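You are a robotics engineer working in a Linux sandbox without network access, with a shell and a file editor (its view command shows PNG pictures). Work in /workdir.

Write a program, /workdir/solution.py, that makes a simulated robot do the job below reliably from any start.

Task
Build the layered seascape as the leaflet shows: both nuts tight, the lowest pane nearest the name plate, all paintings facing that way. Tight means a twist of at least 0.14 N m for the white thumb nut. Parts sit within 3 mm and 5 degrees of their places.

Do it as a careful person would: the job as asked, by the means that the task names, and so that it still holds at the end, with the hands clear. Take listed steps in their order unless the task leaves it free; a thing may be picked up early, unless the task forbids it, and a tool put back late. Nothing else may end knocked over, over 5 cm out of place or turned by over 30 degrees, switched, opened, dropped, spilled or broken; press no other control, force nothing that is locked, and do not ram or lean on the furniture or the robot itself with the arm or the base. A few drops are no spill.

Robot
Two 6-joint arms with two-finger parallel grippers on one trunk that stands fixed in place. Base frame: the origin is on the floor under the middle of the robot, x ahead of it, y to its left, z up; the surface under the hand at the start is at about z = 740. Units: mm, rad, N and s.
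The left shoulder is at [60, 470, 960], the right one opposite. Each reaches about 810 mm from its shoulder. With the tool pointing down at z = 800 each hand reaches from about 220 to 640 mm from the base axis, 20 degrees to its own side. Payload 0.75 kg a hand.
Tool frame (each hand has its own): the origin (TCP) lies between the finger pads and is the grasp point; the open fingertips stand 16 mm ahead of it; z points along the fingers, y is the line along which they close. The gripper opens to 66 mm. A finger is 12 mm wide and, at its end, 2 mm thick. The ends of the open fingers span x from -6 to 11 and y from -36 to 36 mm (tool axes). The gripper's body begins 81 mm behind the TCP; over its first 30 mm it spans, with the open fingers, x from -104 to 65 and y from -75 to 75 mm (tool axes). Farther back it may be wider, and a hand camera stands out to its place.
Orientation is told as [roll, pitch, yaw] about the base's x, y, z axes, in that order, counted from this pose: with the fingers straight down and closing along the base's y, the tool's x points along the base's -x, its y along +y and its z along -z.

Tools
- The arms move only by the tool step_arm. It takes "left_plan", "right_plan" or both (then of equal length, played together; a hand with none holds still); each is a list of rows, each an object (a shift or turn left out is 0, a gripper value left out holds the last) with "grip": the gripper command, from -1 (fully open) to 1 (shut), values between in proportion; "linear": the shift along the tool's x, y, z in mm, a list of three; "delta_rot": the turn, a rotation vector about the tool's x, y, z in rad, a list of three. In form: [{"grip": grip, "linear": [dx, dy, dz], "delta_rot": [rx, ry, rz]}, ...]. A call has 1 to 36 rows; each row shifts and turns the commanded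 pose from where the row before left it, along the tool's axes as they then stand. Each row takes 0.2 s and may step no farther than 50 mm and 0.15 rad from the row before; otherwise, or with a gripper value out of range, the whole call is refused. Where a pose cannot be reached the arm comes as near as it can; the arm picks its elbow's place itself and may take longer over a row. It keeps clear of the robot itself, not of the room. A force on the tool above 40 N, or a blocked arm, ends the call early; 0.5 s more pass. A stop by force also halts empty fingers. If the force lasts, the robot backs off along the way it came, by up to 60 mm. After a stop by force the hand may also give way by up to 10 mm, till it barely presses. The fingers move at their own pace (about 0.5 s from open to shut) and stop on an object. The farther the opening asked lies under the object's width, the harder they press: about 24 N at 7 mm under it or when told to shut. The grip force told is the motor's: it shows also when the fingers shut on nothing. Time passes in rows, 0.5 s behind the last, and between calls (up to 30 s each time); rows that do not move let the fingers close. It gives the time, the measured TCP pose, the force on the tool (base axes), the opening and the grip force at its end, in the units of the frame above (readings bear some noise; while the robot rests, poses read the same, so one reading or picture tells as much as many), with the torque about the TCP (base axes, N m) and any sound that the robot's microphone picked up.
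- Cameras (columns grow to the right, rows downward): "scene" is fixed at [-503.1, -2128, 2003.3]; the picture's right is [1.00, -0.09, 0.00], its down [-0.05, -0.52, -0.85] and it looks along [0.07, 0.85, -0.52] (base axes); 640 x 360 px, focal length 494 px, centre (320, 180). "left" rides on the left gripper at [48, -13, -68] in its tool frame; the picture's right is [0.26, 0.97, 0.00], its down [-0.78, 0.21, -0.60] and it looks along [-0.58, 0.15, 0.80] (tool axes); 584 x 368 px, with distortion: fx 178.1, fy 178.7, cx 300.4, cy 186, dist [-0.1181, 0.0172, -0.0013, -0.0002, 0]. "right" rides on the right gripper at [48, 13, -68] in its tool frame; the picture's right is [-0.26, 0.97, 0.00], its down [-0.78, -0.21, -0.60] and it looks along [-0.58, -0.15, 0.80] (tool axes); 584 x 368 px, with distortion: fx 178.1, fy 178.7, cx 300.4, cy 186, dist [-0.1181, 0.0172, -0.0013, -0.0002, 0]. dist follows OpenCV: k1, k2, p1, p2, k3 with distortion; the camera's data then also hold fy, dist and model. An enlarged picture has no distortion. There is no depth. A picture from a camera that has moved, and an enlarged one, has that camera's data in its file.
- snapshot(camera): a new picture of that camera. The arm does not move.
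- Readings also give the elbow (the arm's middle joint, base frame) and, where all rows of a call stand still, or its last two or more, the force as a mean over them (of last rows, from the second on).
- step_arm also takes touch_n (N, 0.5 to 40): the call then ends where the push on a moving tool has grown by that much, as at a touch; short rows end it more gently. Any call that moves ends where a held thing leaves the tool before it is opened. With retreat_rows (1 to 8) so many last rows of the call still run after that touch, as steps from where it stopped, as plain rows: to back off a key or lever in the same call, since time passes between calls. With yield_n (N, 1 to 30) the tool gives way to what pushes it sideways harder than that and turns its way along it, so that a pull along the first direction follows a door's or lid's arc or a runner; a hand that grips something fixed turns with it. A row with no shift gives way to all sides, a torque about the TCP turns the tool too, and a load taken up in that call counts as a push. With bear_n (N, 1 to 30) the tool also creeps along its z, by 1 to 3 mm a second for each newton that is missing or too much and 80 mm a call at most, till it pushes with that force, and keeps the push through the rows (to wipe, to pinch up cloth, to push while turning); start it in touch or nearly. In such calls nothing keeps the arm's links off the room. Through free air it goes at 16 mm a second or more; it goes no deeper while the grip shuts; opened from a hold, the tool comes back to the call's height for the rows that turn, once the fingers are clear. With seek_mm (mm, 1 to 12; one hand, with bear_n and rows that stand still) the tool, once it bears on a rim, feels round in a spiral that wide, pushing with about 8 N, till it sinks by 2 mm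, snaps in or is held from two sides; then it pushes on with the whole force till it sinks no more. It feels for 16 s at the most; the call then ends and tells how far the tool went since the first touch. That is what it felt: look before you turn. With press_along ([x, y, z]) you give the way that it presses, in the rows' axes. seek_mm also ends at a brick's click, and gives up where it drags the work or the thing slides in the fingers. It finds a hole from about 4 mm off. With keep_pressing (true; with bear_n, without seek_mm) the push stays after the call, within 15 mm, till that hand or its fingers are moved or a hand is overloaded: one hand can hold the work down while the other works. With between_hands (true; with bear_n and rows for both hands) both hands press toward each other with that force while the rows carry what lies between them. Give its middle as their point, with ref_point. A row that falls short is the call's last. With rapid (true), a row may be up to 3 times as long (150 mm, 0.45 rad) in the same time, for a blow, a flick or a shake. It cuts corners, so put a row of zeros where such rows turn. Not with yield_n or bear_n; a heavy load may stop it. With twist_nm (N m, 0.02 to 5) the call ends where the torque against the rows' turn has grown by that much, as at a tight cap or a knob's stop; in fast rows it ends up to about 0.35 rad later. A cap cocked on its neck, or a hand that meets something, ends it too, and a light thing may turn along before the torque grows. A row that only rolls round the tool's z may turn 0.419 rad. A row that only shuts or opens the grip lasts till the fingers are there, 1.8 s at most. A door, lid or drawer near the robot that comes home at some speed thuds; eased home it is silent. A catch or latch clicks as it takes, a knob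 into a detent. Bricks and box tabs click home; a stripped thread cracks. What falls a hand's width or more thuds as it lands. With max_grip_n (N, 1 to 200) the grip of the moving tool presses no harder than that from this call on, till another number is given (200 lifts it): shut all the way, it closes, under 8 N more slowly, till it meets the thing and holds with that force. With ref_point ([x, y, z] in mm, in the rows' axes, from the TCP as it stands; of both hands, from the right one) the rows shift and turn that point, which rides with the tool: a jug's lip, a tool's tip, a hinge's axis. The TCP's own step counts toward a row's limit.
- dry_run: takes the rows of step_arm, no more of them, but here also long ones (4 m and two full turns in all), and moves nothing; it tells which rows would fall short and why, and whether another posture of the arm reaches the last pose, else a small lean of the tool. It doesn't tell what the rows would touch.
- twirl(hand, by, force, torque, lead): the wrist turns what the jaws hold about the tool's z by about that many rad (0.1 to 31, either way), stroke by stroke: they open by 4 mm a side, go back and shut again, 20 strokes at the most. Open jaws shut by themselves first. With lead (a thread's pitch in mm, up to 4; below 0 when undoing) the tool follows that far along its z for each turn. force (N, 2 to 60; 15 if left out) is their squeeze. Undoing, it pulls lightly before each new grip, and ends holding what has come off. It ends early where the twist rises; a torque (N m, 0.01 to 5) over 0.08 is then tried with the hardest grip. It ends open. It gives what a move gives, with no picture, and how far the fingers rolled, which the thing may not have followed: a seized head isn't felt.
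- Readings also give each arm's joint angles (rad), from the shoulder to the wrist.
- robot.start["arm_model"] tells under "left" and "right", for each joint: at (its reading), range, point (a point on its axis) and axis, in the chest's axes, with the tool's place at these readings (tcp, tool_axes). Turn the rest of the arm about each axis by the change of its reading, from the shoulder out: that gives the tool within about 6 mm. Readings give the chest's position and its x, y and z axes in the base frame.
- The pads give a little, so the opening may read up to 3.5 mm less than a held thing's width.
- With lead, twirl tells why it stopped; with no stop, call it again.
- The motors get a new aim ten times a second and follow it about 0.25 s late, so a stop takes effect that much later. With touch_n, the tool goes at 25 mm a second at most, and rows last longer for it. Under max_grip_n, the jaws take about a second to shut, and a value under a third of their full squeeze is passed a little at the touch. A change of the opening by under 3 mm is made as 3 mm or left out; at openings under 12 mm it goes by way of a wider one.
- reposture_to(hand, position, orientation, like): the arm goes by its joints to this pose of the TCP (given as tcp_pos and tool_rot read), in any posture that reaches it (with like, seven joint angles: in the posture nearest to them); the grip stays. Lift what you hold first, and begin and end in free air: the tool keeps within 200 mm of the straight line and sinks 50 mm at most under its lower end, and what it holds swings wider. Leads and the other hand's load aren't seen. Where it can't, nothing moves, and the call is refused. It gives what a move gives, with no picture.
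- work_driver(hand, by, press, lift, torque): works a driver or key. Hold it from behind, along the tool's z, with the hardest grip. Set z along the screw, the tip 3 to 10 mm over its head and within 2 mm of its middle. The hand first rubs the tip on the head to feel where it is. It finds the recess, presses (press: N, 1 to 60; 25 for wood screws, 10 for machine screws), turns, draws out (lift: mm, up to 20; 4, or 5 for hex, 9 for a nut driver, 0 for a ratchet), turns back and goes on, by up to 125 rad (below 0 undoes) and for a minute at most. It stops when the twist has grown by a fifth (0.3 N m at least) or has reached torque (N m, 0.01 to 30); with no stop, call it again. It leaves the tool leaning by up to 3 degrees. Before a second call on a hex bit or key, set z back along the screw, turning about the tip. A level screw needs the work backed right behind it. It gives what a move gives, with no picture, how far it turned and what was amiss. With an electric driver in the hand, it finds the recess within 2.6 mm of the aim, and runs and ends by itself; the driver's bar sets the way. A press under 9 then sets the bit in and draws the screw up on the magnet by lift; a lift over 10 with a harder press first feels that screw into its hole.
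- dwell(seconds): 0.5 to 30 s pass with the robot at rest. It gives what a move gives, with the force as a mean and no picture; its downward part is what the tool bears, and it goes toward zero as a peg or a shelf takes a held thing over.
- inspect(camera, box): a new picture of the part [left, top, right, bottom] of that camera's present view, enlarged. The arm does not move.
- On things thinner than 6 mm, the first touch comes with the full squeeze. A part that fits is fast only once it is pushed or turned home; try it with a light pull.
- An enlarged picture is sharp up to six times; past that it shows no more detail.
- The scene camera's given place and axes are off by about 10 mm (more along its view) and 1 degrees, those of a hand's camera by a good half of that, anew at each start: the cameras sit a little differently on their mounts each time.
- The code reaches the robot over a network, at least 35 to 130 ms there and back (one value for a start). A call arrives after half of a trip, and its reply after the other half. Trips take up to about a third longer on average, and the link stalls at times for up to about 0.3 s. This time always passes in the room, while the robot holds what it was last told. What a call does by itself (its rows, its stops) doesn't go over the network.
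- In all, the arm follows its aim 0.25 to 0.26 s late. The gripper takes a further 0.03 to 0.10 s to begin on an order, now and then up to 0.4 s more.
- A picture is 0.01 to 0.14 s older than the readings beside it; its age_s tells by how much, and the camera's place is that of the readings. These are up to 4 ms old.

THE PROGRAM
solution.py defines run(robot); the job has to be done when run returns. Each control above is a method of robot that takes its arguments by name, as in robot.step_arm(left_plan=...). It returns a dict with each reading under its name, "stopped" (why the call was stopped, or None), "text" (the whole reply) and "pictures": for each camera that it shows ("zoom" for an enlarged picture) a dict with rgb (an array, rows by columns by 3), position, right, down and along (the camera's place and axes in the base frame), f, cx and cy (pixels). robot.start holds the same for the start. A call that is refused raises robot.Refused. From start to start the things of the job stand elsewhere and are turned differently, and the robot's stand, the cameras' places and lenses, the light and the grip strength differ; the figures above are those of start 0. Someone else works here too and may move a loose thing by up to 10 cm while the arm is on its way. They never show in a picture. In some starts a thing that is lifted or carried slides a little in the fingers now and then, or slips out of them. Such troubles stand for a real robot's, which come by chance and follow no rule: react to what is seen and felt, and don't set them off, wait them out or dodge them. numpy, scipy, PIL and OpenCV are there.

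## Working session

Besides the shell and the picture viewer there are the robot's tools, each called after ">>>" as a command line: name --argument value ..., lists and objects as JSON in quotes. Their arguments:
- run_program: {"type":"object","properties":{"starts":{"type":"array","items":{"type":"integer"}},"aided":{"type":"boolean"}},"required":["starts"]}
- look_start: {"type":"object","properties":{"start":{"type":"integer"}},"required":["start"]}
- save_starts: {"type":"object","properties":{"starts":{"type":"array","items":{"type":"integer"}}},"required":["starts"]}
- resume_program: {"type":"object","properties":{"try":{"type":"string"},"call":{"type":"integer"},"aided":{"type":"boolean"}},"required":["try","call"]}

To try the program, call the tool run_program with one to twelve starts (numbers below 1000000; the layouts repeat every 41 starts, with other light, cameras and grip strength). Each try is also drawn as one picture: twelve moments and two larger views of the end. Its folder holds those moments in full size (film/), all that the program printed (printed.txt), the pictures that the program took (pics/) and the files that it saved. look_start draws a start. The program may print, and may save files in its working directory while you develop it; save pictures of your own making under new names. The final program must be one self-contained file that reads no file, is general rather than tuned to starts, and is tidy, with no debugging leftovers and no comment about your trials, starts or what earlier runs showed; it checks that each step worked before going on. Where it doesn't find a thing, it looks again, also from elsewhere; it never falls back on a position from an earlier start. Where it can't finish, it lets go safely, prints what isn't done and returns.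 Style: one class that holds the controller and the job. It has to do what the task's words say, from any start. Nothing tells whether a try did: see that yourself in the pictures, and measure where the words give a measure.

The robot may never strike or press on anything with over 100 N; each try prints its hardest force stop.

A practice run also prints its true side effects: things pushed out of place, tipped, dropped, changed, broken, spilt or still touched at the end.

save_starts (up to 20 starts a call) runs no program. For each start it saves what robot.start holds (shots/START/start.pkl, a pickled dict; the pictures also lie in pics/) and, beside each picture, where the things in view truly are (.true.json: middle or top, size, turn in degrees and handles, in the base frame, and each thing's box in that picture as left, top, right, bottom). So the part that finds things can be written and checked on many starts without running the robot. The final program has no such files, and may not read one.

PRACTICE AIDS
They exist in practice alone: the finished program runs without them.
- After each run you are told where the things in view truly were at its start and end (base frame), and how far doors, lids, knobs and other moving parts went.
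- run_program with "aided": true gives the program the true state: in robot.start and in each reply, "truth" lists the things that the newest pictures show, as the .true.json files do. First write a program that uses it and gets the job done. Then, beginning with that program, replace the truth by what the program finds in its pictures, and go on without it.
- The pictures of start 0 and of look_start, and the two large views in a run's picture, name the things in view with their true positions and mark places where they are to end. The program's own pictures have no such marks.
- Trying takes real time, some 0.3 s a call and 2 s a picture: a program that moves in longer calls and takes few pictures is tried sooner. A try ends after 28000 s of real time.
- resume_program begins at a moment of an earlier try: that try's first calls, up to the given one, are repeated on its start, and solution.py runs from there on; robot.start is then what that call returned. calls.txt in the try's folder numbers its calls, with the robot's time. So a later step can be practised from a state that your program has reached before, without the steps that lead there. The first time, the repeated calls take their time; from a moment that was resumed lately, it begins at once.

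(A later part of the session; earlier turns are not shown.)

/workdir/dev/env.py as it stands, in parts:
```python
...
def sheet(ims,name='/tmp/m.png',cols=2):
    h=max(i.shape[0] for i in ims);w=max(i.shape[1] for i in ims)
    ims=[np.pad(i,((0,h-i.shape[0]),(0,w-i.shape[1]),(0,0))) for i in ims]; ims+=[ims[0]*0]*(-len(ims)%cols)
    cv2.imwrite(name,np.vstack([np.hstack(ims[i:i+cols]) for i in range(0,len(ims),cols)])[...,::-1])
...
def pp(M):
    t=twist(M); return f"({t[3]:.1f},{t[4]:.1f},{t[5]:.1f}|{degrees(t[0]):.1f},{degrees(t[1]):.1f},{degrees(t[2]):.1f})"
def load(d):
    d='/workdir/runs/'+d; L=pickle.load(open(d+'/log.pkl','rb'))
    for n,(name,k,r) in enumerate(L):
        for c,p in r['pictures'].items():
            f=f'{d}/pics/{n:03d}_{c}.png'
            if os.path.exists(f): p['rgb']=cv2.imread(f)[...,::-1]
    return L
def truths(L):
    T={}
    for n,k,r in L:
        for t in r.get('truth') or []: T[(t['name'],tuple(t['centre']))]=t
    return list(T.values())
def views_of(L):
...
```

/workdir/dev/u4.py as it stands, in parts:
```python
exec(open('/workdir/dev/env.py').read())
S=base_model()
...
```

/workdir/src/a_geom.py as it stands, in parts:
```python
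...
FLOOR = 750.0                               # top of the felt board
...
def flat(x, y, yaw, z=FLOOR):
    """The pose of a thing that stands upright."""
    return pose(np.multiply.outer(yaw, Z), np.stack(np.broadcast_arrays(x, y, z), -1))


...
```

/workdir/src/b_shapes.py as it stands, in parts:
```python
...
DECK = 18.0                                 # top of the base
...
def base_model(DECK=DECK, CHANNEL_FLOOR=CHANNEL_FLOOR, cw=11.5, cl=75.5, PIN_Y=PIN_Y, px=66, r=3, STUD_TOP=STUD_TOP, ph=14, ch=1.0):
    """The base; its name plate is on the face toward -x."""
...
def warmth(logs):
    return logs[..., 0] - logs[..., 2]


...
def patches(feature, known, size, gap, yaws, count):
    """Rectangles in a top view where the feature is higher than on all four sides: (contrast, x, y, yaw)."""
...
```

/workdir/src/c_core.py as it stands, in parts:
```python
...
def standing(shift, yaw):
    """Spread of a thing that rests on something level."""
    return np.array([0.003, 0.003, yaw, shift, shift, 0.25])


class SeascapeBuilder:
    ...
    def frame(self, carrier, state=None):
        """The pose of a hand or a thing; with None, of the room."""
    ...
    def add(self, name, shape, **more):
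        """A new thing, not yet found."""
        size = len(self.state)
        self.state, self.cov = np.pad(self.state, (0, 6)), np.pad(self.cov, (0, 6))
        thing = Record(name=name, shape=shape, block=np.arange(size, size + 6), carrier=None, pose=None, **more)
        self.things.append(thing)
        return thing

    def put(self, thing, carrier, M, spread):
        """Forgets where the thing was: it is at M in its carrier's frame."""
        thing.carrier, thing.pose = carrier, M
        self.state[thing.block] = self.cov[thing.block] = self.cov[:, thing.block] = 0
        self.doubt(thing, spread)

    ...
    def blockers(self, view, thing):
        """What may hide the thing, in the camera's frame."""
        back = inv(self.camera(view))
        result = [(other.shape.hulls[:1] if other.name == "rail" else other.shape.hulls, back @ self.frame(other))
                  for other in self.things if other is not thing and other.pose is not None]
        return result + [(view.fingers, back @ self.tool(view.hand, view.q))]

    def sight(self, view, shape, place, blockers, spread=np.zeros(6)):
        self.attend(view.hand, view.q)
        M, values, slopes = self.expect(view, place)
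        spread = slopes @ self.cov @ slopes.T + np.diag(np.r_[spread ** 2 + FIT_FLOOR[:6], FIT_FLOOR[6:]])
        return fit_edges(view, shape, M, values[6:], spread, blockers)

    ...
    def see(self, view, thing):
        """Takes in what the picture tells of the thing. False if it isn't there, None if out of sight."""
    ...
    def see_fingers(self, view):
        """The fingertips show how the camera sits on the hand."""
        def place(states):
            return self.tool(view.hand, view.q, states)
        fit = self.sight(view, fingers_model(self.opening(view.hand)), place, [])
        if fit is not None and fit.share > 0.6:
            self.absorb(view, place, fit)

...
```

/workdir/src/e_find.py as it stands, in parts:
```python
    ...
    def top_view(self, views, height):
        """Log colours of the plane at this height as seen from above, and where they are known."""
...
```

```bash
cd /workdir/dev && python3 - <<'E'
s=open('env.py').read()
a=s.index('def load(d)'); b=s.index('def truths')
s=s[:a]+'''def load(d):
    d='/workdir/runs/'+d; L=pickle.load(open(d+'/log.pkl','rb')); F=sorted(glob.glob(d+'/pics/*.png'),key=lambda f:int(f.split('/')[-1].split('_')[0]))
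    for n,(name,k,r) in enumerate(L):
        for c,p in r['pictures'].items():
            f=next((f for f in F if f.endswith(c+'.png')),None)
            if f: F.remove(f); p['rgb']=cv2.imread(f)[...,::-1]
    return L
'''+s[b:]
open('env.py','w').write(s)
E
cat > u5.py <<'E'
exec(open('/workdir/dev/env.py').read())
S=base_model(); ims=[]
for st in sys.argv[1:]:
    L=load(f'012_start{st}'); B,V=views_of(L); T=truths(L); t0=time.time()
    base=B.add('base',S,least_size=20,least_share=.6)
    for v in V[2::3]: B.see_fingers(v)
    t1=time.time()
    C=[]
    for v in V:
        logs,known=B.top_view([v],FLOOR+DECK)
        C.append((*patches(np.clip(warmth(logs),0,1),known,(165,165),22,radians(np.arange(0,90,15)),1)[0],v))
    C.sort(key=lambda c:-c[0]); print(st,[f'{c[0]:.2f} {c[1]:.0f} {c[2]:.0f} {degrees(c[3]):.0f}' for c in C[:9]],[t['centre']+[t['yaw']+90] for t in T if 'base' in t['name']])
    t2=time.time()
    c=C[0]; F=[B.sight(c[4],S,lambda s:flat(c[1],c[2],c[3]+a),B.blockers(c[4],base),standing(8,.12)) for a in(0,pi/2)]; print([f.share for f in F])
    B.put(base,None,flat(c[1],c[2],c[3]+pi/2*(F[1].share>F[0].share)),standing(15,.12)); print([B.see(c[4],base) for c in C],pp(B.frame(base)))
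    t3=time.time()
    logs,known=B.top_view(V,FLOOR+12); ims.append((np.exp(logs)-10).clip(0,255).astype(np.uint8)[::-1,::-1]); t4=time.time()
    for name,f,size,gap,yaws in(('rail',brownness,(165,28),12,range(0,180,6)),('bar',whiteness,(145,18),8,range(0,180,6)),('nut',whiteness,(16,16),6,(0,45)),('board',lambda l:-warmth(l),(545,755),6,range(-12,13,2))):
        print('  ',name,[f'{c[0]:.2f} {c[1]:.0f} {c[2]:.0f} {degrees(c[3]):.0f}' for c in patches(f(logs),known,size,gap,radians(yaws),6 if name=='nut' else 3)],[t['centre'][:2] for t in T if name in t['name']])
    print(np.diff([t0,t1,t2,t3,t4,time.time()]))
sheet([cv2.resize(i,None,fx=1.3,fy=1.3) for i in ims],cols=3)
E
python3 u5.py 0 12 18 20 24 29 31 37 38 5
```

```text
0 ['0.61 530 45 0', '0.60 530 38 0', '0.57 695 345 0', '0.53 532 38 0', '0.50 718 332 0', '0.46 685 355 15', '0.46 522 42 15', '0.35 535 38 30', '0.34 508 42 60'] [[535.0, 30.0, 778.0, 0.0]]
[np.float64(0.8606281898186349), np.float64(0.5945857941504124)]
[True, True, True, True, None, None, True, True, True, True, True, True, None, True, None, None] (533.9,28.6,750.0|-0.0,0.1,-0.2)
   rail ['0.75 545 -145 6', '0.56 545 165 0', '0.46 282 580 84'] [[545.0, 169.0], [544.0, -144.0]]
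   bar ['0.47 698 35 90', '0.45 682 205 96', '0.43 212 -2 78'] [[388.0, 13.0]]
   nut ['0.73 622 665 45', '0.60 662 668 45', '0.56 465 -102 0', '0.48 425 285 0', '0.41 702 662 0', '0.38 720 665 45'] [[466.0, -101.0], [422.0, 285.0]]
   board ['0.06 848 -58 0', '0.00 200 12 4', '-0.00 170 -520 -12'] [[605.0, 30.0]]
[0.16 2.91 1.88 0.84 1.77]
12 ['0.61 525 30 0', '0.61 538 55 0', '0.60 538 50 0', '0.59 535 20 0', '0.59 708 322 75', '0.53 690 345 0', '0.47 728 325 0', '0.43 522 35 15', '0.42 542 42 0'] [[535.0, 30.0, 778.0, 0.0]]
[np.float64(0.8788128714919445), np.float64(0.5824554586160171)]
[True, True, True, True, True, None, True, True, True, True, True, True, True, None, True, None] (529.9,28.9,750.0|0.0,0.1,-0.3)
   rail ['0.66 520 190 168', '0.62 455 -185 102', '0.45 208 -115 114'] [[523.0, 194.0], [459.0, -184.0]]
   bar ['0.44 380 30 90', '0.44 678 202 96', '0.43 692 35 90'] [[385.0, 30.0]]
   nut ['0.58 340 288 0', '0.46 358 -218 0', '0.40 670 -55 45', '0.39 670 -75 45', '0.36 780 485 0', '0.35 678 138 45'] [[364.0, -219.0], [345.0, 288.0]]
   board ['0.06 848 -60 0', '-0.00 170 -520 -12', '-0.00 170 -318 -12'] [[605.0, 30.0]]
[0.18 3.   1.9  0.81 1.71]
18 ['0.61 510 -52 0', '0.48 518 -42 0', '0.46 510 -65 0', '0.46 645 275 0', '0.46 510 -60 0', '0.43 472 -35 15', '0.42 638 245 30', '0.41 500 -38 15', '0.38 468 -35 0'] [[508.0, -47.0, 778.0, -87.0]]
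[np.float64(0.5610866629142356), np.float64(0.832108228003668)]
[True, True, True, True, True, True, True, True, True, True, True, None, True, True, True, None] (510.2,-45.1,750.0|0.1,0.1,92.5)
   rail ['0.66 500 120 0', '0.48 198 82 72', '0.43 648 272 48'] [[495.0, 117.0], [443.0, -177.0]]
   bar ['0.44 648 -18 90', '0.43 220 2 78', '0.43 190 212 90'] [[304.0, -105.0]]
   nut ['0.60 578 618 45', '0.54 380 -278 0', '0.54 622 -115 45', '0.53 622 625 0', '0.50 578 642 45', '0.41 392 328 0'] [[380.0, -279.0], [388.0, 326.0]]
   board ['0.04 548 -518 0', '0.04 842 -115 0', '0.01 550 -108 -2'] [[551.0, -24.0]]
[0.18 2.83 1.79 1.03 1.56]
20 ['0.62 475 180 0', '0.56 465 178 0', '0.54 665 518 0', '0.48 488 172 0', '0.48 658 525 30', '0.46 475 172 75', '0.24 475 180 0', '0.23 468 195 0', '0.22 490 182 0'] [[474.0, 180.0, 778.0, 0.0]]
[np.float64(0.871029001828362), np.float64(0.6332482189921552)]
[True, True, True, True, True, True, True, True, True, None, True, True, None, True, True, None] (473.9,177.3,750.0|0.0,0.1,-0.5)
   rail ['0.61 488 310 0', '0.57 485 45 0', '0.52 210 120 66'] [[485.0, 319.0], [483.0, 41.0]]
   bar ['0.45 632 188 90', '0.42 620 358 102', '0.37 320 85 162'] [[328.0, 205.0]]
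   nut ['0.58 282 52 0', '0.51 328 88 0', '0.49 188 35 0', '0.42 622 285 45', '0.40 615 72 45', '0.39 735 638 0'] [[285.0, 53.0], [326.0, 89.0]]
   board ['0.06 835 142 -8', '0.02 542 122 0', '0.00 545 -138 4'] [[544.0, 179.0]]
[0.15 3.07 1.62 0.73 1.52]
24 ['0.68 718 338 0', '0.59 438 35 0', '0.57 698 350 0', '0.52 435 35 0', '0.51 735 370 15', '0.48 765 338 45', '0.41 435 42 0', '0.40 442 52 0', '0.38 445 40 0'] [[433.0, 40.0, 778.0, 180.0]]
[np.float64(0.28967100938154045), np.float64(0.3707001301959371)]
[False, False, False, False, False, False, False, False, False, None, None, None, None, None, None, None] (717.5,337.5,750.0|0.0,0.0,90.0)
   rail ['0.84 512 -128 174', '0.61 548 170 174', '0.43 260 678 114'] [[545.0, 169.0], [514.0, -133.0]]
   bar ['0.46 432 275 84', '0.41 698 38 90', '0.40 682 208 102'] [[434.0, 278.0]]
   nut ['0.64 620 668 45', '0.56 422 165 0', '0.47 662 668 45', '0.35 440 310 45', '0.34 442 330 45', '0.33 435 288 45'] [[564.0, -221.0], [421.0, 167.0]]
   board ['0.06 792 -68 -6', '0.01 580 -60 -4', '0.00 568 -370 -4'] [[605.0, 30.0]]
[0.15 2.93 1.78 0.85 1.67]
29 ['0.64 675 312 15', '0.61 478 -25 0', '0.58 465 -32 0', '0.57 698 280 75', '0.53 470 -25 0', '0.48 658 255 15', '0.43 490 2 0', '0.39 722 345 0', '0.36 478 -8 75'] [[485.0, -20.0, 778.0, 0.0]]
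[np.float64(0.26606633947580405), np.float64(0.3190109435394474)]
[False, None, False, False, False, False, False, False, None, False, None, False, None, None, None, None] (675.0,312.5,750.0|0.0,0.0,105.0)
   rail ['0.63 480 -158 0', '0.49 200 -102 108', '0.48 770 678 66'] [[495.0, 119.0], [495.0, -159.0]]
   bar ['0.43 200 210 78', '0.42 208 15 78', '0.38 658 -18 78'] [[330.0, -57.0]]
   nut ['0.60 622 645 0', '0.57 458 378 45', '0.51 578 640 45', '0.49 682 642 45', '0.43 215 35 0', '0.43 578 658 45'] [[437.0, -255.0], [456.0, 372.0]]
   board ['0.05 522 -482 -4', '0.04 838 -112 0', '-0.00 170 -520 -12'] [[555.0, -20.0]]
[0.16 2.88 1.88 0.7  1.87]
31 ['0.63 450 45 0', '0.63 450 45 0', '0.62 622 348 0', '0.59 455 48 0', '0.58 450 5 0', '0.54 640 405 15', '0.41 455 15 75', '0.37 440 42 30', '0.37 460 45 75'] [[450.0, 29.0, 778.0, 3.0]]
[np.float64(0.8596502054718802), np.float64(0.5521712182099061)]
[True, True, True, True, True, True, True, True, True, True, True, True, None, True, True, None] (456.1,29.3,750.0|0.2,0.1,2.7)
   rail ['0.61 462 165 6', '0.42 642 642 12', '0.42 578 648 6'] [[453.0, 168.0], [622.0, -293.0]]
   bar ['0.56 195 202 84', '0.51 195 408 90', '0.49 208 -2 90'] [[300.0, 22.0]]
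   nut ['0.67 530 668 45', '0.55 570 668 45', '0.45 292 135 0', '0.40 598 142 45', '0.38 602 -58 45', '0.38 190 145 45'] [[323.0, -163.0], [288.0, 136.0]]
   board ['0.09 532 -380 4', '0.03 808 -28 -6', '0.03 522 -50 4'] [[520.0, 32.0]]
[0.19 2.96 2.09 0.81 1.7 ]
37 ['0.65 732 345 0', '0.57 478 40 75', '0.56 705 352 0', '0.55 480 35 75', '0.50 470 10 75', '0.50 480 40 75', '0.47 735 375 0', '0.46 772 345 45', '0.46 485 22 75'] [[474.0, 34.0, 778.0, 79.0]]
[np.float64(0.30889341939669335), np.float64(0.3687168213381035)]
[False, False, False, False, False, False, False, False, None, None, False, None, None, None, None, None] (732.5,345.0,750.0|0.0,0.0,90.0)
   rail ['0.55 552 170 174', '0.51 552 -118 0', '0.46 280 580 84'] [[545.0, 170.0], [543.0, -108.0]]
   bar ['0.51 205 -10 90', '0.41 690 208 102', '0.39 708 30 90'] [[352.0, -178.0]]
   nut ['0.50 352 178 0', '0.43 182 -162 45', '0.36 182 -188 45', '0.36 795 492 0', '0.35 625 678 0', '0.33 188 142 45'] [[455.0, -188.0], [349.0, 178.0]]
   board ['0.07 845 -50 0', '-0.00 170 -520 -12', '-0.00 170 -318 -12'] [[604.0, 31.0]]
[0.16 2.98 1.91 0.84 1.72]
38 ['0.58 675 292 15', '0.52 475 -18 0', '0.46 475 -35 75', '0.44 648 235 45', '0.43 708 310 0', '0.41 692 248 45', '0.41 480 -25 75', '0.40 478 -20 0', '0.33 502 -32 60'] [[478.0, -31.0, 778.0, 0.0]]
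[np.float64(0.30709064280406456), np.float64(0.3915114049322695)]
[False, False, False, False, False, False, False, False, None, None, False, None, None, None, None, None] (675.0,292.5,750.0|0.0,0.0,105.0)
   rail ['0.67 495 -155 0', '0.54 498 110 0', '0.47 785 668 66'] [[487.0, 109.0], [489.0, -170.0]]
   bar ['0.58 212 8 72', '0.57 198 212 84', '0.40 645 -25 84'] [[317.0, -26.0]]
   nut ['0.55 390 378 0', '0.52 592 632 45', '0.47 592 658 45', '0.46 638 642 0', '0.41 678 632 0', '0.36 322 -128 0'] [[324.0, -139.0], [386.0, 379.0]]
   board ['0.05 545 -492 0', '0.04 848 -128 0', '0.02 550 -118 -2'] [[548.0, -30.0]]
[0.17 2.98 1.9  0.8  1.71]
5 ['0.64 535 18 0', '0.61 498 10 0', '0.50 518 10 0', '0.46 692 320 0', '0.44 535 10 75', '0.43 682 322 0', '0.43 675 325 15', '0.41 518 20 15', '0.38 515 18 75'] [[535.0, 13.0, 778.0, 1.0]]
[np.float64(0.9029167451417537), np.float64(0.6097238316625674)]
[True, True, True, None, True, True, None, True, True, True, True, True, True, None, None, True] (536.5,11.0,750.0|-0.1,0.1,0.7)
   rail ['0.71 482 178 174', '0.66 550 -122 0', '0.44 282 572 78'] [[478.0, 180.0], [548.0, -126.0]]
   bar ['0.50 215 0 72', '0.47 700 20 90', '0.42 680 188 102'] [[376.0, -80.0]]
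   nut ['0.63 622 665 45', '0.55 345 208 0', '0.49 662 665 45', '0.40 500 -98 45', '0.39 542 -98 45', '0.39 705 660 0'] [[706.0, -221.0], [343.0, 210.0]]
   board ['0.05 848 -72 0', '-0.00 170 -520 -12', '-0.00 170 -318 -12'] [[605.0, 14.0]]
[0.15 2.85 1.86 0.79 1.88]
```

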